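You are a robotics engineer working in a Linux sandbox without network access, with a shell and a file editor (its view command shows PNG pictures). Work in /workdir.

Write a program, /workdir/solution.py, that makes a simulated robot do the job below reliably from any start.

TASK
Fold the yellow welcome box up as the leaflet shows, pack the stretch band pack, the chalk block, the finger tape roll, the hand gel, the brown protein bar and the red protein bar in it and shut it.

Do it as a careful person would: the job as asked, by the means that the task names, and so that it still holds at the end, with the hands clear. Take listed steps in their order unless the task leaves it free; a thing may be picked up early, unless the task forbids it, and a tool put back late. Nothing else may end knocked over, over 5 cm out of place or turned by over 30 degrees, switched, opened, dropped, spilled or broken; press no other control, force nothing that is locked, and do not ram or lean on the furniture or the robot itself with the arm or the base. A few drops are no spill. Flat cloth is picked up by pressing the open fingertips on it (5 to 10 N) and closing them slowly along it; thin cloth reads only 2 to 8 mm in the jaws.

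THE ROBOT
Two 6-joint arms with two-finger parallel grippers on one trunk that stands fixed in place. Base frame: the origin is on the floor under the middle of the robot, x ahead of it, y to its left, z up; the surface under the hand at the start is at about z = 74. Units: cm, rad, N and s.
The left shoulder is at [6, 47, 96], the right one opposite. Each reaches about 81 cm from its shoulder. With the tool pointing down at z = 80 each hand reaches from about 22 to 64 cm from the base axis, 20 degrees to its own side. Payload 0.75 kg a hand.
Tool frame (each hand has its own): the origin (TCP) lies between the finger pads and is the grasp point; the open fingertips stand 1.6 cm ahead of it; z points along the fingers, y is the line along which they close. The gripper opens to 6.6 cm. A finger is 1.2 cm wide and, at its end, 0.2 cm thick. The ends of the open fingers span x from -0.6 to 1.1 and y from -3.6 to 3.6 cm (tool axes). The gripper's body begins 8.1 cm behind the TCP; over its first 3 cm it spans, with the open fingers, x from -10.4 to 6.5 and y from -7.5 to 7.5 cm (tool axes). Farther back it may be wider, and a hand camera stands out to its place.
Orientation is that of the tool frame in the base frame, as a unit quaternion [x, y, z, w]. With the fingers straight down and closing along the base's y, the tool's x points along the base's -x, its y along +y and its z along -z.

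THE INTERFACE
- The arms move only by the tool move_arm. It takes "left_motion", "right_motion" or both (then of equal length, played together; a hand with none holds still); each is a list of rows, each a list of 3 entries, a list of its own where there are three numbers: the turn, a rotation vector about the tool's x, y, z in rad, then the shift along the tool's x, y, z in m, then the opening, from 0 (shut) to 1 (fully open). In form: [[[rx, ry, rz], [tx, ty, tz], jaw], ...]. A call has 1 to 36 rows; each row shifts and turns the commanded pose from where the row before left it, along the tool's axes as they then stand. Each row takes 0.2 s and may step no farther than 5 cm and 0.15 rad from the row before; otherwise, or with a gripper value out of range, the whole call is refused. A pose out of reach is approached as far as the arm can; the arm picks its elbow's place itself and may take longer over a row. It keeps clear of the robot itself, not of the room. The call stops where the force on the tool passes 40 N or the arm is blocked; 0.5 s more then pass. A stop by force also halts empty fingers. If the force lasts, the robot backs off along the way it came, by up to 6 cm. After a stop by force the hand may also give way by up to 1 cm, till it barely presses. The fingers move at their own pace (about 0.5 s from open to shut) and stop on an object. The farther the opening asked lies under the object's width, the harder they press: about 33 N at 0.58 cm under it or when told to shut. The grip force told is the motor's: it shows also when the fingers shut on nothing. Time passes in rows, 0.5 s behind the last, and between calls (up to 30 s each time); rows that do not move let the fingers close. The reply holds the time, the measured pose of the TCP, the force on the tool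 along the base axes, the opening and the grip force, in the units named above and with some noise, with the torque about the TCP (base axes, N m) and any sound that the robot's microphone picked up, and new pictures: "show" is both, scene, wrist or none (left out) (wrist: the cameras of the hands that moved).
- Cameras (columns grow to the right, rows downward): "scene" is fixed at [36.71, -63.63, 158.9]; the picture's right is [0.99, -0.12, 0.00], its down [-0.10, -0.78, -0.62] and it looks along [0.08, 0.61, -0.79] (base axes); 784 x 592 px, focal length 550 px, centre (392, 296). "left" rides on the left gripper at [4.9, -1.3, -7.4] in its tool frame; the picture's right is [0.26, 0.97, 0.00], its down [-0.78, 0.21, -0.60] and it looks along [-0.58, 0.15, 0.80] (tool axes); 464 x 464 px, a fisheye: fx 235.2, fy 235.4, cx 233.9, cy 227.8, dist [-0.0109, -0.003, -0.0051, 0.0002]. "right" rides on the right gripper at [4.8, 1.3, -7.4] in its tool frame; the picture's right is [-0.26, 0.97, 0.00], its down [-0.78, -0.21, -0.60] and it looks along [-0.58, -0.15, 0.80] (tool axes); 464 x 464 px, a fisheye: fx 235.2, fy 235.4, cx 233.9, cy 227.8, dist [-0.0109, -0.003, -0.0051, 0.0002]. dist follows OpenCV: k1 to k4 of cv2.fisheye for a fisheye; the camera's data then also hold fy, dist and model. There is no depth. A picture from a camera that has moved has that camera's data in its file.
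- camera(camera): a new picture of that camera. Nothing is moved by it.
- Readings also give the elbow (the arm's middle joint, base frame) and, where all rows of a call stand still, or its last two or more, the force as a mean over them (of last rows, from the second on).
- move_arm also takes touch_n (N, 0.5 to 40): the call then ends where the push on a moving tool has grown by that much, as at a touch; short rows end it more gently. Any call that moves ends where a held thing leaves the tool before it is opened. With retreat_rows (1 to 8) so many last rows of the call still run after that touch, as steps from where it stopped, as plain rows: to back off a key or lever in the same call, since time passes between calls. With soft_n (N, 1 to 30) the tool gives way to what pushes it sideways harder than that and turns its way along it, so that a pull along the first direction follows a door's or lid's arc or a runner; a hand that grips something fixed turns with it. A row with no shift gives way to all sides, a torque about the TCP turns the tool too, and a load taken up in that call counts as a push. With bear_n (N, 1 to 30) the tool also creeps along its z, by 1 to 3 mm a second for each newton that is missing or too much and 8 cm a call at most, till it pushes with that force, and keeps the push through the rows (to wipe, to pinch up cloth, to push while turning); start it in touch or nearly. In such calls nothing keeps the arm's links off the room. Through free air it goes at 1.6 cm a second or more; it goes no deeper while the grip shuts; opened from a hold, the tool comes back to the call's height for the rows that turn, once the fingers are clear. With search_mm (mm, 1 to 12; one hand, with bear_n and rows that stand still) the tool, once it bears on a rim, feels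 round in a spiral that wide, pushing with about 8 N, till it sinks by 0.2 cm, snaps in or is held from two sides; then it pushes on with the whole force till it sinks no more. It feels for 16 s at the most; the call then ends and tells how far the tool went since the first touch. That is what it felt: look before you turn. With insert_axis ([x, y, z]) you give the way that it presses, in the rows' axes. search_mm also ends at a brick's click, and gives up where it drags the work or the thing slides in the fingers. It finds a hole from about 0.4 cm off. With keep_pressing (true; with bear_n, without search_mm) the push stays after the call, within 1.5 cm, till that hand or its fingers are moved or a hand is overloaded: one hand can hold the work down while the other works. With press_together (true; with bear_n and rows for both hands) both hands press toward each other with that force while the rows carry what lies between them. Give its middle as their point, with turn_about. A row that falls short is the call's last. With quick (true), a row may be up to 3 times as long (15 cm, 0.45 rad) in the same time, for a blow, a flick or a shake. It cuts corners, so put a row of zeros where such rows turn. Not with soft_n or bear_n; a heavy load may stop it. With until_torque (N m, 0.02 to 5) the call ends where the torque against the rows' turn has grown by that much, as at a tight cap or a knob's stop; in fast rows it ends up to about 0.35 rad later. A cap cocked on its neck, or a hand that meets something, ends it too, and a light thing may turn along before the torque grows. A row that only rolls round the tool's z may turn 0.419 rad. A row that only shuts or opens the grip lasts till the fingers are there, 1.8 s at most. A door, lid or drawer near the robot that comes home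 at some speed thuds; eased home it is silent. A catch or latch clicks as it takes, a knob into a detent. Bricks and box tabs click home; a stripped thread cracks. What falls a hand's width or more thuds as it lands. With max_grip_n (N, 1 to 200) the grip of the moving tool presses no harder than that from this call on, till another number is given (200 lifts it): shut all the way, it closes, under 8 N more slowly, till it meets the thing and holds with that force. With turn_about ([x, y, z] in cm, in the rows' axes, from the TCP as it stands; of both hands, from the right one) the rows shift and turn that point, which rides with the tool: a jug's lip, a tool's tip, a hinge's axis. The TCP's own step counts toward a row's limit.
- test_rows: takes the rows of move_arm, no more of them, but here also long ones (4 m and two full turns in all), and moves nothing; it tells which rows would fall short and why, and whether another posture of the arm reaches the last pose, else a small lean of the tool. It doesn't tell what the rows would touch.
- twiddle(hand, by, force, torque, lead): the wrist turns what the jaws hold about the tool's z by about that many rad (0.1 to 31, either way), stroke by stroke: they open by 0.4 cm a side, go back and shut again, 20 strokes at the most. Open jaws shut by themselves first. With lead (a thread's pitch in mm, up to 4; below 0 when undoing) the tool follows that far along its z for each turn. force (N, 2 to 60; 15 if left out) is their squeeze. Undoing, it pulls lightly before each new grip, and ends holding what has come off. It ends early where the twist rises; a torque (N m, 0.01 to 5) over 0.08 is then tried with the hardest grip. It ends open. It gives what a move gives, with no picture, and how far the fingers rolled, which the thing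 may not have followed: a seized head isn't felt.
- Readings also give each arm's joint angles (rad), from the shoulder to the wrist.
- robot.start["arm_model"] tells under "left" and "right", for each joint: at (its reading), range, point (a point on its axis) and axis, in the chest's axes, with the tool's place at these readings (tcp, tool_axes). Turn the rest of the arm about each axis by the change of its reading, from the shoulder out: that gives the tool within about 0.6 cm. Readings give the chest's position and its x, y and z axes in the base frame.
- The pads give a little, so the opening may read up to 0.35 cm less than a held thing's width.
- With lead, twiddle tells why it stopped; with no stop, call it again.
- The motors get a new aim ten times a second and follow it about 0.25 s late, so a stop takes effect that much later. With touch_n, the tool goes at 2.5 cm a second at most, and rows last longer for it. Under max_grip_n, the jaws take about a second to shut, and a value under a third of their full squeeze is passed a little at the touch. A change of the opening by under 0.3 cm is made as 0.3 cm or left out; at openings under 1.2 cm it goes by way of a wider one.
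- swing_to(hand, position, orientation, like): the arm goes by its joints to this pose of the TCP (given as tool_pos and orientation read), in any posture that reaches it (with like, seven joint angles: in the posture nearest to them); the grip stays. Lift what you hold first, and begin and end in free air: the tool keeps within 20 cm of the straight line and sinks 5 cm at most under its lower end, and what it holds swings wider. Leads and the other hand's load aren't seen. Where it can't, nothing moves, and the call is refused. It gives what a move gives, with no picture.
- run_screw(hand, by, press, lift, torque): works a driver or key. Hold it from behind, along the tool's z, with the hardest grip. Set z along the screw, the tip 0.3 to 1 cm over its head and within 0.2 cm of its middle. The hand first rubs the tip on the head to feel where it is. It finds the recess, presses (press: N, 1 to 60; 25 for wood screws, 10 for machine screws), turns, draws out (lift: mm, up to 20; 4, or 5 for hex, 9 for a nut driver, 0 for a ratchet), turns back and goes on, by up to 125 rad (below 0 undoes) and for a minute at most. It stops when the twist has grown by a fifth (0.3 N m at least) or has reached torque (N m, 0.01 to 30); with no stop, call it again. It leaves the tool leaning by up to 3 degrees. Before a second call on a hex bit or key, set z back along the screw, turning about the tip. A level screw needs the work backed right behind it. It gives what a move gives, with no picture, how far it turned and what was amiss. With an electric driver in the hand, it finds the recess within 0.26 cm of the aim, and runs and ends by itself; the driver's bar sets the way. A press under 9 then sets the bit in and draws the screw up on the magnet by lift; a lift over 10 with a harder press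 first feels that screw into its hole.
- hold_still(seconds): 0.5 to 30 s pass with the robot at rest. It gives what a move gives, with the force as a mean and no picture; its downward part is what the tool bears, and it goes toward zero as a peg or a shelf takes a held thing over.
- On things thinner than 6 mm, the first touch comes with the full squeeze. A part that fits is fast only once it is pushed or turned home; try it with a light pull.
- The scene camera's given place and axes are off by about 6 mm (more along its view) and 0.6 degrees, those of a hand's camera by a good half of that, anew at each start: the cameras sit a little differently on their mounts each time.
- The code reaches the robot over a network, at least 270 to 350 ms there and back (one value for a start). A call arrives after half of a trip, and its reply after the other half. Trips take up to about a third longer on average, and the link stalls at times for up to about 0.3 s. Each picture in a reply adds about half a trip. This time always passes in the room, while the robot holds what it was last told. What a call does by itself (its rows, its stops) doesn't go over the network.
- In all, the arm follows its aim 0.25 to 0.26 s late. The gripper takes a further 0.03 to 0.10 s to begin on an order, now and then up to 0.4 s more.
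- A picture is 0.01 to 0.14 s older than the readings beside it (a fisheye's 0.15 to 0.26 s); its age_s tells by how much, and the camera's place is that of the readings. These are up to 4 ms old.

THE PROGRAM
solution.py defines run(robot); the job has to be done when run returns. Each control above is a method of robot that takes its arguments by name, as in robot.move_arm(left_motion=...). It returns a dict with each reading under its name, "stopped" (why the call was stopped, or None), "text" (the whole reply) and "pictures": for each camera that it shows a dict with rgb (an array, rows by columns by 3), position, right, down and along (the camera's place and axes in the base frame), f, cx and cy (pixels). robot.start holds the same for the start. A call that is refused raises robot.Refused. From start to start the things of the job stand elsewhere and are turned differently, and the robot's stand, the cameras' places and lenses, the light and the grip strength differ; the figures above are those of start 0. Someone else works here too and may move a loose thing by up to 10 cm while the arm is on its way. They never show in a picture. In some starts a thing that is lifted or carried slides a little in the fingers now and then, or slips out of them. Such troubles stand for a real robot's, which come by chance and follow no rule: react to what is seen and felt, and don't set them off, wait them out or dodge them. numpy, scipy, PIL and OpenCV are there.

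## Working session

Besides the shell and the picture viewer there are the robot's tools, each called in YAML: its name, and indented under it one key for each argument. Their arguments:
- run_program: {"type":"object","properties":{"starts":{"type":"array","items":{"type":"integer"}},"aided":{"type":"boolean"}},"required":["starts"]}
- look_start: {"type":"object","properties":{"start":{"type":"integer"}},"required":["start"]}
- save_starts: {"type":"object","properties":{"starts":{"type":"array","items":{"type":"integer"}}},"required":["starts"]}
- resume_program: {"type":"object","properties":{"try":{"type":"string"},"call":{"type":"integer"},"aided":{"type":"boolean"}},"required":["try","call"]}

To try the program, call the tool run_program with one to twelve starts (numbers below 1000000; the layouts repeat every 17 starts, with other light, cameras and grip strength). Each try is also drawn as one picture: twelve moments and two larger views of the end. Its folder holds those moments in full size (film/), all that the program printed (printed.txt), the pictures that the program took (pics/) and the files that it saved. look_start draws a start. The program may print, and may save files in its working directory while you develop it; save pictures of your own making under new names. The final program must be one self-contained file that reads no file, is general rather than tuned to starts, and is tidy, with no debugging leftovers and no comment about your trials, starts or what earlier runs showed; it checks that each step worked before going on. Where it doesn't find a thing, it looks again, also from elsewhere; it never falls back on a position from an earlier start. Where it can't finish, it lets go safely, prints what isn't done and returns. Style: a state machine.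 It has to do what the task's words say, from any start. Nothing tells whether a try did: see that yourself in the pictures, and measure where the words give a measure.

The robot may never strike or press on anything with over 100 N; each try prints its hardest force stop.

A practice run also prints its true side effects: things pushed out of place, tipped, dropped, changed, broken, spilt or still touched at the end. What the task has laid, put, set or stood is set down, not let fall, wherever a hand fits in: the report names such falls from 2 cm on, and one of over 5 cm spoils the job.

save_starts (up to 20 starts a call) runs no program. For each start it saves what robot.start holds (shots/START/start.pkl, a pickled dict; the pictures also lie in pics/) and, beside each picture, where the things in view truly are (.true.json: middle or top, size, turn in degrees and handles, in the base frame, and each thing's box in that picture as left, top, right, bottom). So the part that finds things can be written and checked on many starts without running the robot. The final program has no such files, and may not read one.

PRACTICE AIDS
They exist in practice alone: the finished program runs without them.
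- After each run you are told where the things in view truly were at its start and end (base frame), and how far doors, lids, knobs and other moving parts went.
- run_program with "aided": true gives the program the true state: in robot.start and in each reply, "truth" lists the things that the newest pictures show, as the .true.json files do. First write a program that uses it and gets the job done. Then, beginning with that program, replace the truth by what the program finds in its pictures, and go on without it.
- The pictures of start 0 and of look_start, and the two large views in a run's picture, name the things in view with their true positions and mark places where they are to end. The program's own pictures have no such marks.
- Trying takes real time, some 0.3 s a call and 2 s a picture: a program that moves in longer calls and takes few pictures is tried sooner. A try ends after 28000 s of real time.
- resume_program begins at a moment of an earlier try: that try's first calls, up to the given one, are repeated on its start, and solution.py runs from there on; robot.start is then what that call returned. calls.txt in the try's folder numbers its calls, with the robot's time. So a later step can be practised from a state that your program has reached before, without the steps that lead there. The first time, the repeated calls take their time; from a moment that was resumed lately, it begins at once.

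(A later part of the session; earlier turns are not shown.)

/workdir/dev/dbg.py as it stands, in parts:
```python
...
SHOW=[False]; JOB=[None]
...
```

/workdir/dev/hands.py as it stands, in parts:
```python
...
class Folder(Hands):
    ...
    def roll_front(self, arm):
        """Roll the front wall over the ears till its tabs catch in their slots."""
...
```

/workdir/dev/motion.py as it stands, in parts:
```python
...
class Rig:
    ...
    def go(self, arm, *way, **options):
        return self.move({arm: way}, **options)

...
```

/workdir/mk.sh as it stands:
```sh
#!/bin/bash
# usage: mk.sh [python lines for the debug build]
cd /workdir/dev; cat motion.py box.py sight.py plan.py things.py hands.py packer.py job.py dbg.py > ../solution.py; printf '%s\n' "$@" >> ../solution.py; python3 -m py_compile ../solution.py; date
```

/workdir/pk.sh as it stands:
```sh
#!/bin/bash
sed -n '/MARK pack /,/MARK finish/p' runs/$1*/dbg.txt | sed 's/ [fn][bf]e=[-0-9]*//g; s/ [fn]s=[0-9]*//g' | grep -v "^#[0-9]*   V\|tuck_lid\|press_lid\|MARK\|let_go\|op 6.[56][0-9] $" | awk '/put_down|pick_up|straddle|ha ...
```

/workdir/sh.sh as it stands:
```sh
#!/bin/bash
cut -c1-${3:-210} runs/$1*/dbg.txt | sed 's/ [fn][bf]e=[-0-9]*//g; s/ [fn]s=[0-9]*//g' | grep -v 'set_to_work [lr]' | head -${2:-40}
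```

```bash
cd /workdir; grep -B1 "choose carry" runs/080_start126/dbg.txt | cut -c1-120 | tail -6; grep -B1 "choose carry" runs/086_start136/dbg.txt | cut -c1-120 | tail -6;  sed -n '/MARK pack /,/MARK pack4/p' runs/086_start134/dbg.txt | sed 's/ [fn][bf]e=[-0-9]*//g; s/ [fn]s=[0-9]*//g' | cut -c1-140 | head -50; ./mk.sh "RESUME=('086_start132','roll_front')" "STOP_AT='crease_lid_flaps'"
```

```text
--
#427   I brown  (array([31.34, 24.44, 74.  ]), 177, 0.4) T ([32.2, 24.2, 74.9], -3.0, 0)
#427   choose carry [180, 0, 10] [1.65] 0.0s
--
#443   I red pr (array([32.27, 32.38, 74.  ]), 8, 0.4) T ([33.2, 32.2, 74.9], 8.0, 0)
#443   choose carry [0, 0, 10] [1.41] 0.0s
--
#372   I brown  ([32.7, 22.6, 74.0], 176, 0.4) T ([32.9, 22.7, 74.9], -3.0, 0)
#372   choose carry [180, 0, 10, 1.5, np.float64(0.0)] [1.95] 0.2s
--
#392   I red pr ([36.5, 33.2, 74.0], 155, 0.3) T ([36.6, 33.2, 74.9], -24.0, 0)
#392   choose carry [180, 0, 5, 1.5, np.float64(0.0)] [0.85] 0.2s
== MARK pack #341 t=866
#345   I stretc ([48.7, 32.3, 74.0], 173, 0.1) T ([49.1, 32.2, 75.0], -7.0, 0)
#345   choose carry [180, 0, 10, 1.5, np.float64(0.0)] [-0.01] 0.3s
#347   I stretc ([48.7, 32.2, 74.0], 173, 0.1) T ([49.1, 32.2, 75.0], -7.0, 0)
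#349   I stretc ([48.7, 32.2, 74.0], 173, 0.1) T ([49.1, 32.2, 75.0], -7.0, 0)
#350 pick_up l d [-0.06 -0.07  0.01] F [-6.  1.  2.] op 6.10 
#351 pick_up l d [ 0.06 -0.09  0.14] F [-4.  1.  3.] op 6.10 
#352 pick_up l d [ 0.16 -0.07  0.07] F [-3.  1.  2.] op 4.51 
!! #353 STOP stopped in row 6 (left hand): the held thing left the tool; the commanded pose is now the measured one
!! #353 pack: an arm was stopped
#354 let_go l d [-0.    0.04 -0.  ] F [-0.  0.  0.] op 0.00 
#355 put_down l d [ 0.   -0.04  0.  ] F [ 1. -0.  0.] op 0.59 
#356 put_down l d [ 0.05  0.03 -0.03] F [ 2.  0. -1.] op 6.59 
#361   V [40.89  3.53] -0.5 q 0.94 {} T 41.1 3.3 0/0 back=38 front=90 inner=96 rim=84 tuck=60
== MARK pack2 #361 t=900
#367   S stretc ([47.5, 32.1, 74.0], 175, 0.1) T ([47.9, 32.1, 75.0], -6.0, 0)
#367   choose carry [180, 0, 15, 1.5, np.float64(0.0)] [-0.03] 0.3s
#369   I stretc ([47.5, 32.0, 74.0], 174, 0.1) T ([47.9, 32.1, 75.0], -6.0, 0)
#371   I stretc None T ([43.8, 36.7, 75.0], -5.0, 0)
!! #371 pack: the stretch band pack has moved
#375   V [40.92  3.34] -0.1 q 0.92 {} T 41.1 3.3 0/0 back=38 front=90 inner=96 rim=84 tuck=60
== MARK pack3 #375 t=924
#381   S stretc ([43.6, 36.7, 74.0], 175, 0.1) T ([43.8, 36.7, 75.0], -5.0, 0)
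#381   choose carry [180, 0, 10, 1.5, np.float64(0.0)] [-0.01] 0.3s
#383   I stretc ([43.3, 36.7, 74.0], 175, 0.1) T ([43.8, 36.7, 75.0], -5.0, 0)
#387   I stretc ([43.3, 36.7, 74.0], 175, 0.1) T ([43.8, 36.7, 75.0], -5.0, 0)
#388 pick_up l d [-0.03  0.09  0.09] F [-5.  1.  3.] op 6.10 
#389 pick_up l d [0.09 0.13 0.11] F [-4.  0.  2.] op 6.10 
#390 pick_up l d [0.12 0.26 0.04] F [-4.  1.  2.] op 4.51 
#392   V [40.74  4.  ] -0.5 q 0.82 {} T 41.1 3.3 0/0 back=38 front=90 inner=96 rim=84 tuck=60
#396 put_down l d [-0.1   0.19  0.11] F [-4.  7.  1.] op 4.51 
#397 put_down l d [-0.19  0.09  0.14] F [-5.  8.  2.] op 5.22 
#398 put_down l d [-0.17  0.11  0.03] F [ 5. -7. -2.] op 6.59 
#399   P stretc True off [-0.2  1.1  1.2] yaw 90.0 tilt 0
== MARK pack4 #399 t=963
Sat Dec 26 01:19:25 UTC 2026
```

resume_program:
  try: "086_start132"
  call: 189
  aided: true

```text
start 132: the program ran to its end; ended at 898 s after 178 calls; force stops 1, the hardest at 40 N; side effects: none; picture: runs/088_start132/film.png
truly, at the start (base frame, cm): yellow welcome box middle [40.7, -0.6, 74.1], turned -170.0 degrees; stretch band pack middle [47.5, 32.7, 75.0], turned -12.0 degrees; yellow welcome box inside top [40.7, -0.8, 74.3], turned -170.0 degrees; chalk block middle [47.0, 25.0, 75.1], turned -93.0 degrees; finger tape roll middle [56.8, 32.7, 75.2], turned -96.0 degrees; hand gel middle [59.8, 21.4, 75.0], turned -12.0 degrees; brown protein bar middle [33.4, 25.0, 74.9], turned 11.0 degrees; red protein bar middle [33.7, 34.6, 74.9], turned 9.0 degrees; yellow welcome box right side middle [27.4, -2.9, 74.1], turned to 0.0 degrees (shut 90.0, open 0.0); yellow welcome box right front ear middle [25.5, 8.2, 74.1], turned to -0.0 degrees (shut 90.0,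 open 0.0); star collar middle [45.5, 46.0, 74.9], turned -56.0 degrees; dumbbell bar middle [36.5, 52.0, 76.1], turned 89.0 degrees; small yellow plate middle [56.5, 40.5, 78.6], turned 0.0 degrees; medium green plate middle [56.5, 44.9, 79.6], turned 0.0 degrees; yellow welcome box right back ear middle [29.4, -14.0, 74.1], turned to 0.0 degrees (shut 90.0, open 0.0); yellow welcome box front wall middle [38.7, 10.7, 74.1], turned to -0.0 degrees (shut 90.0, open 0.0)
truly, at the end (base frame, cm): yellow welcome box middle [40.8, -4.8, 74.2], turned -177.0 degrees; stretch band pack middle [47.5, 32.7, 75.0], turned -12.0 degrees; yellow welcome box inside top [40.8, -5.0, 74.3], turned -177.0 degrees; chalk block middle [47.0, 25.0, 75.1], turned -93.0 degrees; finger tape roll middle [56.8, 32.7, 75.2], turned -96.0 degrees; hand gel middle [59.8, 21.4, 75.0], turned -12.0 degrees; brown protein bar middle [33.4, 25.0, 74.9], turned 11.0 degrees; red protein bar middle [33.7, 34.6, 74.9], turned 9.0 degrees; yellow welcome box right lid wing middle [29.7, -28.1, 74.2], turned to 0.4 degrees (shut 90.0, open 0.0); yellow welcome box lid middle [42.0, -27.1, 74.1], turned to 0.0 degrees (shut 90.0, open 0.0); yellow welcome box lid flap middle [42.5, -37.6, 74.2], turned to 0.4 degrees (shut 90.0, open 0.0); yellow welcome box right back ear middle [33.2, -13.7, 77.2], turned to 87.6 degrees (shut 90.0, open 0.0); yellow welcome box back wall middle [41.4, -16.2, 74.2], turned to -0.0 degrees (shut 90.0, open 0.0); star collar middle [45.5, 46.0, 74.9], turned -56.0 degrees; yellow welcome box inner wall middle [40.1, 8.5, 81.5], turned to 9.3 degrees (shut 90.0, open 0.0); dumbbell bar middle [36.5, 52.0, 76.1], turned 89.0 degrees
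truly, parts that move: yellow welcome box right side turns from 90 (shut) to 0 (open) degrees: 0 at the start, 0 to 142.5 on the way, 82.9 at the end; yellow welcome box right front ear turns from 90 (shut) to 0 (open) degrees: -0 at the start, -17.2 to 149.6 on the way, 87.8 at the end; yellow welcome box right back ear turns from 90 (shut) to 0 (open) degrees: 0 at the start, -17.2 to 149.7 on the way, 87.6 at the end; yellow welcome box front wall turns from 90 (shut) to 0 (open) degrees: -0 at the start, -0.1 to 91.3 on the way, 48 at the end; yellow welcome box right lid wing turns from 90 (shut) to 0 (open) degrees: 0 at the start, 0 to 0.5 on the way, 0.4 at the end; yellow welcome box lid flap turns from 90 (shut) to 0 (open) degrees: 0 at the start, 0 to 0.5 on the way, 0.4 at the end; yellow welcome box lid turns from 90 (shut) to 0 (open) degrees: 0 at the start, -0.1 to 0.1 on the way, 0 at the end; yellow welcome box back wall turns from 90 (shut) to 0 (open) degrees: -0 at the start, -0.1 to 0.3 on the way, -0 at the end
#200 roll_front: the inner wall does not go down
#232 roll_front: the front wall springs open again
#282 roll_front: the front wall springs open again
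#332 STOP stopped in row 3 (left hand): the held thing left the tool; the commanded pose is now the measured one
#342 roll_front: the front wall springs open again
#361 STOP stopped in row 3 (right hand): the force on the tool passed its limit at 40 N (the readings are from after the stop); the commande
#361 roll_front: an arm was stopped
#365 Not done: the box is not folded up; the stretch band pack is not packed; the chalk block is not packed; the finger tape roll is not packed; the hand gel is not packed; the brown protein bar is not packed; the red protein bar is not packed; the lid is not shut
```

```bash
cd /workdir; sed 's/ [fn][bf]e=[-0-9]*//g; s/ [fn]s=[0-9]*//g' runs/088_start132/dbg.txt | grep -v "set_to_work [lr]" | cut -c1-170 | head -75
```

```text
== MARK roll_front #189 t=498
#189   choose set_to_work [0, 0, 24, 10, 0, 15] [2.54 1.93] 1.5s
#195   V [40.65 -4.84] 12.0 q 0.9 {} T 40.7 -5.4 11/0 inner=12 rim=6
#196 roll_front l d [-0.19  0.16  0.45] F [-4.  4.  3.] op 0.00 
#197 roll_front l d [-0.08  0.13  0.93] F [-8. 11. 20.] op 2.36 
#198 roll_front l d [-0.16  0.53  1.29] F [-14.  20.  27.] op 2.98 
#200 roll_front l d [ 0.49 -0.59  3.37] F [-4.  8. 34.] op 2.88 
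!! #200 roll_front: the inner wall does not go down
#204   V [41.25 -8.79] 11.7 q 0.43 0.66 0.62 0.54 0.19 0.61 0.27 0.63 0.64 0.64 0.28 0.42 0.34 0.26 0.78 0.86 {'front': 44, 'inner': 18} T 41.6 -9.2 11/0 front=51 inner=1
== MARK roll_front2 #204 t=538
#204   choose drag [10, -30] [2.41] 0.0s
#207   V [41.31 -8.78] 12.0 q 0.81 {} T 41.6 -9.2 11/0 front=51 inner=13
#208 drag r d [-0.06  0.01 -0.12] F [-6. -5.  1.] op 0.00 
#209 drag r d [0.06 0.09 0.12] F [-2. -2. 12.] op 0.00 
#210 drag r d [-0.18  0.1   0.12] F [-2. -8. 12.] op 0.00 
#211 drag r d [-0.22  0.14 -0.15] F [ 1.  0. -3.] op 0.00 
#213   V [40.27 -4.39] 11.5 q 0.89 {} T 40.3 -4.8 11/0
#213   choose set_to_work [0, 0, 25, 10, 0, 15] [3.2  1.77] 0.8s
#218   V [39.92 -4.66] 12.1 q 0.84 {} T 40.3 -4.8 11/0 front=47 inner=13 rim=38
#219 roll_front l d [-0.09  0.31  0.3 ] F [-3.  3.  4.] op 6.60 
#220 roll_front l d [-0.35  1.23 -1.73] F [-6. 10.  2.] op 2.48 
#222 roll_front l d [-0.45  0.87 -1.1 ] F [ 2. -1.  6.] op 2.94 
#223 clamp_front l d [-0.01  0.18 -0.  ] F [-6. 10.  9.] op 2.96 
#224 clamp_front l d [ 0.38 -1.5   1.47] F [-0. -0.  6.] op 0.28 
#225 clamp_front l d [ 0.    0.07 -0.05] F [ 4. -5. 21.] op 0.32 
#226 clamp_front l d [-0.03  0.16 -0.07] F [ 4. -4. 17.] op 0.42 
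#227 clamp_front l d [-0.04  0.26 -0.1 ] F [ 0. -0. 16.] op 0.56 
#228 clamp_front l d [-0.12  0.34 -0.42] F [-1.  2.  2.] op 6.60 
#232   V [ 43.47 -12.46] 3.6 q 0.23 0.16 0.14 0.16 0.19 0.16 0.17 0.16 0.27 0.51 0.14 0.13 0.38 0.46 0.16 0.23 0.5 0.75 0.46 0.49 0.47 0.45 0.43 0.45 {'front': 47, 'inner
!! #232 roll_front: the front wall springs open again
#236   V [ 44.19 -12.42] 2.7 q 0.9 0.92 0.9 0.88 0.74 0.9 0.88 0.91 {'front': 36, 'inner': 18} T 44.1 -12.8 3/0 front=51 inner=8 rim=21
== MARK roll_front3 #236 t=610
#236   choose drag [10, -30] [2.61] 0.0s
#239   V [ 43.78 -12.47] 3.9 q 0.73 0.72 0.4 0.67 0.73 0.69 {} T 44.1 -12.8 3/0 front=51 inner=8
#240 drag r d [-0.18 -0.14  0.12] F [-6. -4.  2.] op 0.00 
#241 drag r d [-0.11 -0.11  0.11] F [-6. -5. 15.] op 0.00 
#242 drag r d [-0.05  0.23  0.13] F [-1. -9. 12.] op 0.00 
#243 drag r d [-0.12  0.36 -0.29] F [ 0.  0. -4.] op 0.00 
#245   V [40.46 -4.12] 4.7 q 0.84 {} T 40.2 -4.8 5/0
#245   choose drag [30, -30] [2.4] 0.0s
#246   choose drag [10, -30] [3.74] 0.0s
#248   V [39.77 -4.45] 6.3 q 0.81 {} T 40.2 -4.8 5/0 front=47 inner=8 rim=21
#249 drag l d [-0.66  0.25  0.27] F [-6. 10.  2.] op 0.00 r d [-0.06 -0.07  0.08] F [-5. -1.  1.] op 0.00 
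#250 drag l d [-0.45 -0.02  0.21] F [-3.  4. 13.] op 0.00 r d [ 0.08 -0.04  0.12] F [-1.  0. 13.] op 0.00 
#251 drag l d [0.09 0.25 0.13] F [-5. 10. 11.] op 0.00 r d [-0.06 -0.03  0.09] F [-14.  -3.  16.] op 0.00 
#252 drag l d [ 0.08 -0.15  0.03] F [  6. -10.  -2.] op 0.00 r d [-0.19 -0.2   0.14] F [-0. -1. -3.] op 0.00 
#254   V [41.34 -4.93] 8.8 q 0.87 {} T 41.1 -5.6 9/0 inner=8
#254   choose drag [35, -30] [2.33] 0.0s
#255   choose drag [10, -30] [3.74] 0.0s
#257   V [40.71 -5.3 ] 10.4 q 0.71 0.7 0.7 0.7 0.76 0.69 {} T 41.1 -5.6 9/0 inner=8 rim=21
#258 drag l d [-0.07 -0.08 -0.03] F [-7.  8.  2.] op 0.00 r d [ 0.08 -0.01  0.02] F [-6. -2.  3.] op 0.00 
#259 drag l d [ 0.08 -0.09  0.21] F [  7. -10.   9.] op 0.00 r d [0.16 0.01 0.11] F [-1.  0. 15.] op 0.00 
#260 drag l d [-0.36  0.53  0.15] F [10. -6.  6.] op 0.00 r d [-0.02  0.11  0.13] F [ 7. -3.  9.] op 0.00 
#261 drag l d [-0.49 -0.04  0.15] F [ 4. -8. -2.] op 0.00 r d [-0.32  0.19 -0.05] F [ 1.  1. -3.] op 0.00 
#263   V [39.88 -4.38] 10.3 q 0.88 {} T 39.7 -5.0 11/0 inner=8
#263   choose set_to_work [0, 0, 25, 10, 0, 15] [3.2  1.72] 0.7s
#268   V [39.09 -5.09] 11.8 q 0.73 0.41 0.74 0.16 0.4 0.38 {} T 39.7 -5.0 11/0 front=47 inner=8 rim=21
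#269 roll_front l d [-0.14  0.44  0.25] F [-4.  3.  3.] op 6.60 
#270 roll_front l d [-0.42  1.38 -1.72] F [-5. 10.  2.] op 2.56 
#272 roll_front l d [-0.4   0.92 -0.92] F [ 2. -2.  3.] op 2.98 
#273 clamp_front l d [-0.06  0.11  0.13] F [-5.  9.  9.] op 2.88 
#274 clamp_front l d [ 0.3  -1.27  1.39] F [-4.  6.  4.] op 0.22 
#275 clamp_front l d [ 0.02  0.08 -0.08] F [ 5. -7. 24.] op 0.30 
#276 clamp_front l d [ 0.    0.13 -0.08] F [ 3. -4. 21.] op 0.34 
#277 clamp_front l d [ 0.    0.18 -0.06] F [-1.  2. 17.] op 0.40 
#278 clamp_front l d [-0.06  0.22 -0.58] F [-4.  6.  2.] op 6.60 
#282   V [ 42.68 -13.69] 3.2 q 0.19 0.15 0.13 0.16 0.17 0.15 0.15 0.15 0.1 0.08 0.2 0.2 0.34 0.35 0.18 0.3 0.77 0.76 0.52 0.65 0.56 0.74 0.64 0.73 {'front': 38, 'inner': 
!! #282 roll_front: the front wall springs open again
#286   V [ 43.28 -12.87] 2.6 q 0.92 0.95 0.96 0.93 0.85 0.93 0.93 0.97 {'front': 42, 'inner': 18} T 43.3 -13.3 2/0 front=52 inner=10 rim=20
== MARK roll_front4 #286 t=718
#286   choose drag [10, -30] [2.62] 0.0s
#289   V [ 42.97 -12.92] 3.4 q 0.71 0.37 0.25 0.7 0.39 0.28 {} T 43.3 -13.3 2/0 front=52 inner=10
#290 drag r d [-0.21  0.16 -0.11] F [-5. -4.  2.] op 0.00 
#291 drag r d [-0.14  0.21  0.12] F [-3. -4. 11.] op 0.00 
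#292 drag r d [-0.47  0.22  0.09] F [-2. -7.  7.] op 0.00 
```

```bash
cd /workdir; cat > dev/x5.py <<'E'
def SCRIPT(job):
    h=job.hands; go=h.go; rgo=h.rig.go
    def slow(arm,*way,**o):
        if len(way)>8:
            go(arm,*way[:9],**o); SHOW[0]=True
            for w in way[9:]: go(arm,w,**o)
            raise SystemExit
        go(arm,*way,**o)
    h.go=slow
    try: h.roll_front(h.left)
    except SystemExit: pass
E
./mk.sh "RESUME=('086_start132','roll_front')" "$(cat dev/x5.py)"
```

```text
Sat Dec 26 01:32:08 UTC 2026
```

resume_program:
  try: "086_start132"
  call: 189
  aided: true

```text
start 132: the program ran to its end; ended at 511 s after 3 calls; force stops 0; side effects: none; picture: runs/089_start132/film.png
truly, at the start (base frame, cm): yellow welcome box middle [40.7, -0.6, 74.1], turned -170.0 degrees; stretch band pack middle [47.5, 32.7, 75.0], turned -12.0 degrees; yellow welcome box inside top [40.7, -0.8, 74.3], turned -170.0 degrees; chalk block middle [47.0, 25.0, 75.1], turned -93.0 degrees; finger tape roll middle [56.8, 32.7, 75.2], turned -96.0 degrees; hand gel middle [59.8, 21.4, 75.0], turned -12.0 degrees; brown protein bar middle [33.4, 25.0, 74.9], turned 11.0 degrees; red protein bar middle [33.7, 34.6, 74.9], turned 9.0 degrees; yellow welcome box right side middle [27.4, -2.9, 74.1], turned to 0.0 degrees (shut 90.0, open 0.0); yellow welcome box right front ear middle [25.5, 8.2, 74.1], turned to -0.0 degrees (shut 90.0, open 0.0); star collar middle [45.5, 46.0, 74.9], turned -56.0 degrees; dumbbell bar middle [36.5, 52.0, 76.1], turned 89.0 degrees; small yellow plate middle [56.5, 40.5, 78.6], turned 0.0 degrees; medium green plate middle [56.5, 44.9, 79.6], turned 0.0 degrees; yellow welcome box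 right back ear middle [29.4, -14.0, 74.1], turned to 0.0 degrees (shut 90.0, open 0.0); yellow welcome box front wall middle [38.7, 10.7, 74.1], turned to -0.0 degrees (shut 90.0, open 0.0)
truly, at the end (base frame, cm): yellow welcome box middle [40.7, -5.5, 74.1], turned -169.0 degrees; stretch band pack middle [47.5, 32.7, 75.0], turned -12.0 degrees; yellow welcome box inside top [40.7, -5.6, 74.3], turned -169.0 degrees; chalk block middle [47.0, 25.0, 75.1], turned -93.0 degrees; finger tape roll middle [56.8, 32.7, 75.2], turned -96.0 degrees; hand gel middle [59.8, 21.4, 75.0], turned -12.0 degrees; red protein bar middle [33.7, 34.6, 74.9], turned 9.0 degrees; yellow welcome box back wall middle [42.9, -16.7, 74.2], turned to 0.2 degrees (shut 90.0, open 0.0); yellow welcome box right back ear middle [34.5, -15.2, 77.1], turned to 89.1 degrees (shut 90.0, open 0.0); yellow welcome box left back ear middle [50.1, -12.1, 77.2], turned to 89.6 degrees (shut 90.0, open 0.0); yellow welcome box inner wall middle [37.8, 8.9, 80.6], turned to 11.8 degrees (shut 90.0, open 0.0); yellow welcome box right side middle [30.0, -7.6, 76.9], turned to 85.1 degrees (shut 90.0, open 0.0); yellow welcome box left side middle [51.4, -3.4, 76.9], turned to 84.7 degrees (shut 90.0, open 0.0); yellow welcome box wall top middle [38.1, 7.3, 78.0], turned to 5.7 degrees (shut 90.0, open 0.0); yellow welcome box lid middle [45.0, -27.4, 74.2], turned to -0.3 degrees (shut 90.0, open 0.0); yellow welcome box right front ear middle [31.2, 1.2, 77.1], turned to 89.2 degrees (shut 90.0, open 0.0)
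truly, parts that move: yellow welcome box right side turns from 90 (shut) to 0 (open) degrees: 0 at the start, 0 to 85.1 on the way, 85.1 at the end; yellow welcome box right front ear turns from 90 (shut) to 0 (open) degrees: -0 at the start, -0 to 89.2 on the way, 89.2 at the end; yellow welcome box right back ear turns from 90 (shut) to 0 (open) degrees: 0 at the start, 0 to 89.1 on the way, 89.1 at the end; yellow welcome box front wall turns from 90 (shut) to 0 (open) degrees: -0 at the start, -0 to 41.4 on the way, 41.4 at the end; yellow welcome box back wall turns from 90 (shut) to 0 (open) degrees: 0.2 at the start, 0.2 to 0.2 on the way, 0.2 at the end; yellow welcome box left back ear turns from 90 (shut) to 0 (open) degrees: 89.6 at the start, 89.6 to 89.6 on the way, 89.6 at the end; yellow welcome box left side turns from 90 (shut) to 0 (open) degrees: 84.7 at the start, 84.7 to 84.7 on the way, 84.7 at the end; yellow welcome box inner wall turns from 90 (shut) to 0 (open) degrees: 11.8 at the start, 11.8 to 11.8 on the way, 11.8 at the end
```

```bash
cd /workdir; sed -i "s/if len(way)>8:/if len(way)>8 and traceback.extract_stack()[-2].name=='roll_front':/" dev/x5.py; ./mk.sh "RESUME=('086_start132','roll_front')" "$(cat dev/x5.py)"
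```

```text
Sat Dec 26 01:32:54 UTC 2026
```

resume_program:
  try: "086_start132"
  call: 189
  aided: true

```text
start 132: the program ran to its end; ended at 538 s after 19 calls; force stops 0; side effects: wb box is still touched; wb box inner is still touched; picture: runs/090_start132/film.png
truly, at the start (base frame, cm): yellow welcome box middle [40.7, -0.6, 74.1], turned -170.0 degrees; stretch band pack middle [47.5, 32.7, 75.0], turned -12.0 degrees; yellow welcome box inside top [40.7, -0.8, 74.3], turned -170.0 degrees; chalk block middle [47.0, 25.0, 75.1], turned -93.0 degrees; finger tape roll middle [56.8, 32.7, 75.2], turned -96.0 degrees; hand gel middle [59.8, 21.4, 75.0], turned -12.0 degrees; brown protein bar middle [33.4, 25.0, 74.9], turned 11.0 degrees; red protein bar middle [33.7, 34.6, 74.9], turned 9.0 degrees; yellow welcome box right side middle [27.4, -2.9, 74.1], turned to 0.0 degrees (shut 90.0, open 0.0); yellow welcome box right front ear middle [25.5, 8.2, 74.1], turned to -0.0 degrees (shut 90.0, open 0.0); star collar middle [45.5, 46.0, 74.9], turned -56.0 degrees; dumbbell bar middle [36.5, 52.0, 76.1], turned 89.0 degrees; small yellow plate middle [56.5, 40.5, 78.6], turned 0.0 degrees; medium green plate middle [56.5, 44.9, 79.6], turned 0.0 degrees; yellow welcome box right back ear middle [29.4, -14.0, 74.1], turned to 0.0 degrees (shut 90.0, open 0.0); yellow welcome box front wall middle [38.7, 10.7, 74.1], turned to -0.0 degrees (shut 90.0, open 0.0)
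truly, at the end (base frame, cm): yellow welcome box middle [40.7, -5.5, 74.1], turned -169.0 degrees; stretch band pack middle [47.5, 32.7, 75.0], turned -12.0 degrees; yellow welcome box inside top [40.7, -5.6, 74.3], turned -169.0 degrees; chalk block middle [47.0, 25.0, 75.1], turned -93.0 degrees; finger tape roll middle [56.8, 32.7, 75.2], turned -96.0 degrees; brown protein bar middle [33.4, 25.0, 74.9], turned 11.0 degrees; red protein bar middle [33.7, 34.6, 74.9], turned 9.0 degrees; yellow welcome box wall top middle [39.1, 2.3, 79.8], turned to 56.0 degrees (shut 90.0, open 0.0); yellow welcome box inner wall middle [39.7, -0.6, 80.4], turned to 21.8 degrees (shut 90.0, open 0.0); yellow welcome box front wall middle [39.0, 2.8, 76.9], turned to 94.1 degrees (shut 90.0, open 0.0); yellow welcome box back wall middle [42.9, -16.7, 74.1], turned to 0.2 degrees (shut 90.0, open 0.0); yellow welcome box right back ear middle [34.2, -15.3, 77.3], turned to 89.1 degrees (shut 90.0, open 0.0); yellow welcome box left back ear middle [50.3, -12.1, 77.3], turned to 89.6 degrees (shut 90.0, open 0.0); yellow welcome box right front ear middle [30.9, -0.5, 77.3], turned to 121.6 degrees (shut 90.0, open 0.0); yellow welcome box right side middle [29.8, -7.6, 76.9], turned to 80.2 degrees (shut 90.0, open 0.0); yellow welcome box left side middle [51.6, -3.3, 76.9], turned to 80.3 degrees (shut 90.0, open 0.0)
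truly, parts that move: yellow welcome box right side turns from 90 (shut) to 0 (open) degrees: 0 at the start, 0 to 85.1 on the way, 80.2 at the end; yellow welcome box right front ear turns from 90 (shut) to 0 (open) degrees: -0 at the start, -0 to 138.3 on the way, 121.6 at the end; yellow welcome box right back ear turns from 90 (shut) to 0 (open) degrees: 0 at the start, 0 to 89.1 on the way, 89.1 at the end; yellow welcome box front wall turns from 90 (shut) to 0 (open) degrees: -0 at the start, -0 to 94.5 on the way, 94.1 at the end; yellow welcome box back wall turns from 90 (shut) to 0 (open) degrees: 0.2 at the start, 0.2 to 0.2 on the way, 0.2 at the end; yellow welcome box left back ear turns from 90 (shut) to 0 (open) degrees: 89.6 at the start, 89.6 to 89.6 on the way, 89.6 at the end; yellow welcome box left side turns from 90 (shut) to 0 (open) degrees: 84.7 at the start, 78.9 to 84.7 on the way, 80.3 at the end; yellow welcome box inner wall turns from 90 (shut) to 0 (open) degrees: 11.8 at the start, 11.8 to 23.4 on the way, 21.8 at the end
```

```bash
cd /workdir; ./sh.sh 090 40 200; cat mont.py; ls runs/090*/pics | tail -30 | tr '\n' ' '
```

```text
#189   choose set_to_work [0, 0, 24, 10, 0, 15] [2.54 1.93] 1.5s
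#190 slow l d [-0.12  0.01  0.17] F [ 7. -4. -2.] op 0.00 
#192 slow r d [ 0.01  0.05 -0.11] F [-6. -5.  3.] op 0.00 
#195   V [40.62 -4.93] 12.0 q 0.93 {} T 40.7 -5.5 11/0 inner=12 rim=6
#196 slow l d [-0.16  0.12  0.48] F [-4.  4.  2.] op 0.00 
#197 slow l d [-0.11  0.02  0.1 ] F [-5.  9.  5.] op 1.84 
#198 slow l d [-0.07  0.1   0.16] F [-6. 10.  5.] op 2.10 T 40.7 -5.5 11/0 front=92 inner=18 rim=14
#199 slow l d [-0.1   0.19  0.18] F [-7. 11.  7.] op 2.36 T 40.7 -5.5 11/0 front=92 inner=21 rim=17
#200 slow l d [-0.08  0.15  0.24] F [-6. 12.  9.] op 2.60 T 40.7 -5.5 11/0 front=93 inner=23 rim=21
#201 slow l d [-0.07  0.07  0.35] F [-6. 11. 11.] op 2.60 T 40.7 -5.5 11/0 front=94 inner=23 rim=25
#202 slow l d [-0.05 -0.02  0.34] F [-5.  9. 11.] op 2.90 T 40.7 -5.5 11/0 front=94 inner=23 rim=35
#203 slow l d [-0.05 -0.07  0.4 ] F [-4.  7. 12.] op 2.92 T 40.7 -5.5 11/0 front=94 inner=23 rim=42
#204 slow l d [-0.06 -0.08  0.43] F [-3.  5. 14.] op 2.92 T 40.7 -5.5 11/0 front=94 inner=23 rim=51
#205 slow l d [-0.04 -0.02  0.69] F [-5.  8. 18.] op 2.86 T 40.7 -5.5 11/0 front=94 inner=23 rim=51
#206 slow l d [-0.05  0.05  0.81] F [-1.  2. 19.] op 2.84 T 40.7 -5.5 11/0 front=94 inner=23 rim=52
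#207 slow l d [-0.04 -0.05  0.93] F [-6.  7. 21.] op 2.40 T 40.7 -5.5 11/0 front=94 inner=23 rim=54
#208 slow l d [-0.07  0.07  1.15] F [-8. 12. 23.] op 2.36 T 40.7 -5.5 11/0 front=94 inner=22 rim=56
import sys,cv2,numpy as np,glob,os
def mont(files,cols,out='v/a.png',w=None,gam=1.0):
    ims=[]
    for f in files:
        im=cv2.imread(f)
        if w: im=cv2.resize(im,(w,int(im.shape[0]*w/im.shape[1])),interpolation=cv2.INTER_AREA)
        im=(255*(im/255.)**gam).astype(np.uint8)
        cv2.putText(im,os.path.basename(f)[:-4],(4,14),0,0.5,(255,255,255),1)
        ims.append(im)
    H=max(i.shape[0] for i in ims); W=max(i.shape[1] for i in ims)
    ims=[np.pad(i,((0,H-i.shape[0]),(0,W-i.shape[1]),(0,0))) for i in ims]
    while len(ims)%cols: ims.append(np.zeros_like(ims[0]))
    cv2.imwrite(out,np.vstack([np.hstack(ims[k:k+cols]) for k in range(0,len(ims),cols)]))
if __name__=='__main__':
    d=sorted(glob.glob('runs/%s*'%sys.argv[1]))[-1]; cols=int(sys.argv[2]); w=int(sys.argv[3]) or None
    fs=[]
    for a in sys.argv[4:]:
        fs+=sorted(glob.glob(d+'/'+(a if '/' in a else 'pics/'+a)+'*.png'))
    mont(fs,cols,w=w,gam=0.8)
245_scene.json 245_scene.png 246_left.json 246_left.png 246_scene.json 246_scene.png 247_left.json 247_left.png 247_scene.json 247_scene.png 248_left.json 248_left.png 248_scene.json 248_scene.png 249_left.json 249_left.png 249_scene.json 249_scene.png 250_left.json 250_left.png 250_scene.json 250_scene.png 251_left.json 251_left.png 251_scene.json 251_scene.png 252_left.json 252_left.png 252_scene.json 252_scene.png 
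```

```bash
cd /workdir && ls && wc -l dev/*.py && cat mk.sh && cat dev/job.py
```

```text
__pycache__
an1.py
an10.py
an11.py
an2.py
an3.py
an4.py
an5.py
an6.py
an7.py
an8.py
an9.py
crop.py
dev
dry.py
ev.pkl
ev.py
evvar.py
f.txt
it0.py
lg.py
lib.py
mk.sh
mkset.py
mont.py
n.txt
o0.txt
o1.txt
off.py
ov.py
pics
pk.sh
pn.py
rect.py
runs
sets
sh.sh
shots
solution.py
start0
t1.py
t10.py
t11.py
t12.py
t2.py
t3.py
t4.py
t5.py
t6.py
t7.py
t8.py
t9.py
t_cal.py
t_cal2.py
t_pick.py
tl.py
v
vl.py
    73 dev/base0.py
   127 dev/box.py
   146 dev/dbg.py
    27 dev/e1.py
    35 dev/e10.py
    29 dev/e11.py
    20 dev/e12.py
    11 dev/e2.py
    24 dev/e3.py
     7 dev/e4.py
    11 dev/e5.py
    17 dev/e6.py
    12 dev/e7.py
    13 dev/e8.py
    20 dev/e9.py
   581 dev/hands.py
   207 dev/hands_old1.py
   273 dev/hands_old2.py
   321 dev/hands_old3.py
   390 dev/hands_old4.py
   490 dev/hands_old5.py
   524 dev/hands_old6.py
   556 dev/hands_old7.py
   562 dev/hands_old8.py
   208 dev/job.py
    24 dev/kin0.py
   280 dev/motion.py
    72 dev/p1.py
   189 dev/packer.py
   129 dev/packer_old1.py
   186 dev/packer_old2.py
   171 dev/plan.py
    70 dev/prim0.py
   237 dev/sight.py
   233 dev/sight_old1.py
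    96 dev/things.py
    71 dev/things_old1.py
    72 dev/things_old2.py
    26 dev/x1.py
    19 dev/x2.py
    20 dev/x3.py
     3 dev/x4.py
    11 dev/x5.py
  6593 total
#!/bin/bash
# usage: mk.sh [python lines for the debug build]
cd /workdir/dev; cat motion.py box.py sight.py plan.py things.py hands.py packer.py job.py dbg.py > ../solution.py; printf '%s\n' "$@" >> ../solution.py; python3 -m py_compile ../solution.py; date


SIDES_PLACE, FRONT_PLACE, PACKING_PLACE = (42.5, -5, -18), (40.3, -4.8, 11), (41, 3.5, 0)
FAR_WING_PLACE, NEAR_WING_PLACE = (42, 7, -3), (43.5, 7.6, 3.5)
EAR_ORDER = ('far back ear', 'near back ear', 'far front ear', 'near front ear')
TRIES, SETBACKS = 5, 25


class Job:
    """The state machine: each state does one step, checks it, and gives the state that follows."""

    def __init__(self, robot):
        self.robot = robot
        self.hands = Packer(robot)
        self.left, self.right = self.hands.left, self.hands.right
        self.state = self.find_blank
        self.peaks = {'far side': 143, 'near side': 143, 'front': 100, 'tuck': 112, 'far wing': 155, 'near wing': 156}
        self.calibrated = self.locked = False
        self.unsure = None

    @property
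    def folds(self):
        return self.hands.box.folds

    def run(self):
        in_a_row = in_all = 0
        while self.state:
            try:
                if in_a_row:
                    self.recover()
                self.state, in_a_row = self.state(), 0
            except (Setback, self.robot.Refused, ValueError, cv2.error) as trouble:
                in_a_row, in_all = in_a_row + 1, in_all + 1
                print(f'{self.state.__name__}: {trouble}')
                if in_a_row >= TRIES or in_all == SETBACKS:
                    self.state = None if self.state == self.give_up else self.give_up
                    in_a_row = TRIES - 2

    def let_go(self):
        hands = self.hands
        if hands.set_down:
            hands.rig.go(self.left, Pose(jaw=0.0), rest=3)
            hands.put_down(self.left)
        for arm in sorted(hands.rig.arms, key=lambda arm: arm is hands.holder):
            if arm.jaw < 1 and arm.opening > 0.1:
                hands.rig.go(arm, Pose(jaw=3.0), rest=2, max_grip_n=200)
            hands.lift(arm)

    def recover(self):
        """Get both hands clear and look afresh."""
        self.let_go()
        self.hands.overviews.clear()
        self.hands.placed = None
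        if self.calibrated and self.state != self.give_up:
            self.hands.survey(*(self.unsure or (self.left, 0, 2)))

    def find_blank(self):
        hands = self.hands
        view = View(self.robot.camera(camera='scene')['pictures']['scene'])
        found = search_box(view, flat_box(40, -8, 0), 27, 180)
        box, agreement, _ = fit_outline(view, found, (2, 2, 0.3, 0.01, 0.01, 0.15), (12, 9, 7, 5, 4, 4))
        if agreement < 0.45:
            hands.park(self.left)
            hands.park(self.right)
            raise Setback('the blank is not to be seen')
        hands.box = flat_box(*box.p[:2], box.yaw)
        return self.calibrate

    def calibrate(self):
        try:
            self.hands.calibrate()
        except Setback:
            self.find_blank()
            raise
        self.calibrated = True
        return self.crease_sides

    def crease(self, arm, name, alongs, panel, wanted, seen_from, **how):
        """Fold a flap and see that it stays folded far enough; if not, the next try takes it farther."""
        self.unsure = (arm, *seen_from, [name])
        self.hands.fold_flap(arm, name, alongs, panel, self.peaks[name], **how)
        self.hands.survey(*self.unsure)
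        if self.folds[name] < wanted:
            self.peaks[name] += min((wanted + 3 - self.folds[name]) * 1.3, 8) * (self.folds[name] > wanted - 25)
            raise Setback(f'the {name} springs back too far')
        self.unsure = None

    def crease_sides(self):
        for name, arm, u in (('far side', self.right, 4), ('near side', self.left, -4)):
            if self.folds[name] < 79:
                self.hands.place(SIDES_PLACE)
                self.crease(arm, name, [3, 5, 0], 'base', 79, (u, 0), press=6, dwell=10)
                return self.crease_sides
        return self.turn_ears

    def turn_ears(self):
        for name in EAR_ORDER:
            if self.folds[name] < 80:
                arm = self.right if 'back' in name else self.left
                self.hands.place(FRONT_PLACE)
                self.unsure = (arm, 0, 0, [name])
                self.hands.turn_ear(arm, name, 150)
                self.hands.locate(self.hands.view(arm), [name])
                if self.folds[name] < 80:
                    raise Setback(f'the {name} is not turned in')
                self.unsure = None
                return self.turn_ears
        return self.raise_front

    def raise_front(self):
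        self.hands.place(FRONT_PLACE)
        self.crease(self.left, 'front', [0, 2, -2], 'base', 25, (0, 8), slant=20)
        return self.roll_front

    def roll_front(self):
        if self.folds['front'] < 25:
            return self.raise_front
        if self.folds['front'] < 80:
            self.unsure = (self.left, 0, 6, ['front'], [dict(self.folds), ROLLED_UP, SPRUNG_OPEN, HALF_ROLLED])
            if not self.hands.lies_near(FRONT_PLACE, 3.5):
                self.hands.place(FRONT_PLACE)
            self.hands.roll_front(self.left)
            self.hands.survey(*self.unsure)
            if self.folds['front'] < 80:
                raise Setback('the front wall springs open again')
        return self.lock_front

    def lock_front(self):
        """The tabs click home in their slots; till they have, the rim is pressed and the wall squeezed."""
        hands = self.hands
        if self.folds['front'] < 80:
            return self.roll_front
        hands.note_folds(ROLLED_UP)
        for step in (hands.press_rim, hands.clamp_again, hands.press_rim):
            if hands.rig.clicks < 2:
                step(self.left)
        if hands.rig.clicks < 2:
            raise Setback('the front wall is not locked')
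        self.locked, self.unsure = True, None
        return self.crease_lid_flaps

    def crease_lid_flaps(self):
        for name, alongs, wanted, seen_from, hold, dwell in (('tuck', [3, 5, 1], 55, (0, -26), 32, 3),
                                                             ('far wing', [-1.8, 0], 88, (3, -22), 28, 10),
                                                             ('near wing', [1.8, 0], 88, (-3, -22), 28, 10)):
            if self.folds[name] < wanted:
                self.hands.place(NEAR_WING_PLACE if name == 'near wing' else FAR_WING_PLACE)
                self.crease(self.right, name, alongs, 'lid', wanted, seen_from, hold=hold, dwell=dwell)
                return self.crease_lid_flaps
        return self.raise_back

    def raise_back(self):
        hands = self.hands
        if self.folds['back'] < 12:
            hands.place(PACKING_PLACE)
        self.unsure = (self.left, 0, 0, ['back'])
        hands.raise_back(self.right)
        hands.park(self.right)
        hands.survey(*self.unsure)
        if self.folds['back'] < 25:
            raise Setback('the back wall does not stay up')
        self.unsure = None
        return self.pack

    def pack(self):
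        hands = self.hands
        for thing in THINGS:
            if thing not in hands.packed:
                lying, views = hands.seek(self.left, thing)
                if hands.make_room(self.left, thing, lying, PACKING_PLACE):
                    lying, views = hands.seek(self.left, thing)
                hands.carry(self.left, thing, lying, views)
                if not hands.is_packed(self.left, thing):
                    raise Setback(f'the {thing.name} does not lie at its place in the box')
                hands.packed.append(thing)
                return self.pack
        return self.shut_lid

    def shut_lid(self):
        hands = self.hands
        self.unsure = (self.left, 0, 3, ['back', 'lid', 'back', 'lid'])
        if self.folds['lid'] < 5:
            hands.survey(self.left, 0, 2, ['back'])
        if self.folds['back'] + self.folds['lid'] < 160:
            hands.place(PACKING_PLACE)
            hands.tuck_lid_in(self.left, self.right)
        down = hands.press_lid(self.left)
        hands.rig.wait(5)
        hands.survey(*self.unsure)
        if not down or self.folds['back'] + self.folds['lid'] < 175:
            raise Setback('the lid does not stay shut')
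        return self.finish

    def finish(self):
        self.hands.park(self.left)
        self.hands.park(self.right)
        print('The box is folded, packed and shut.')

    def give_up(self):
        missing = [thing.name for thing in THINGS if thing not in self.hands.packed]
        print('Not done:', '; '.join(['the box is not folded up'] * (not self.locked)
                                     + [f'the {name} is not packed' for name in missing] + ['the lid is not shut']))
        self.hands.park(self.left)
        self.hands.park(self.right)


def run(robot):
    Job(robot).run()
```

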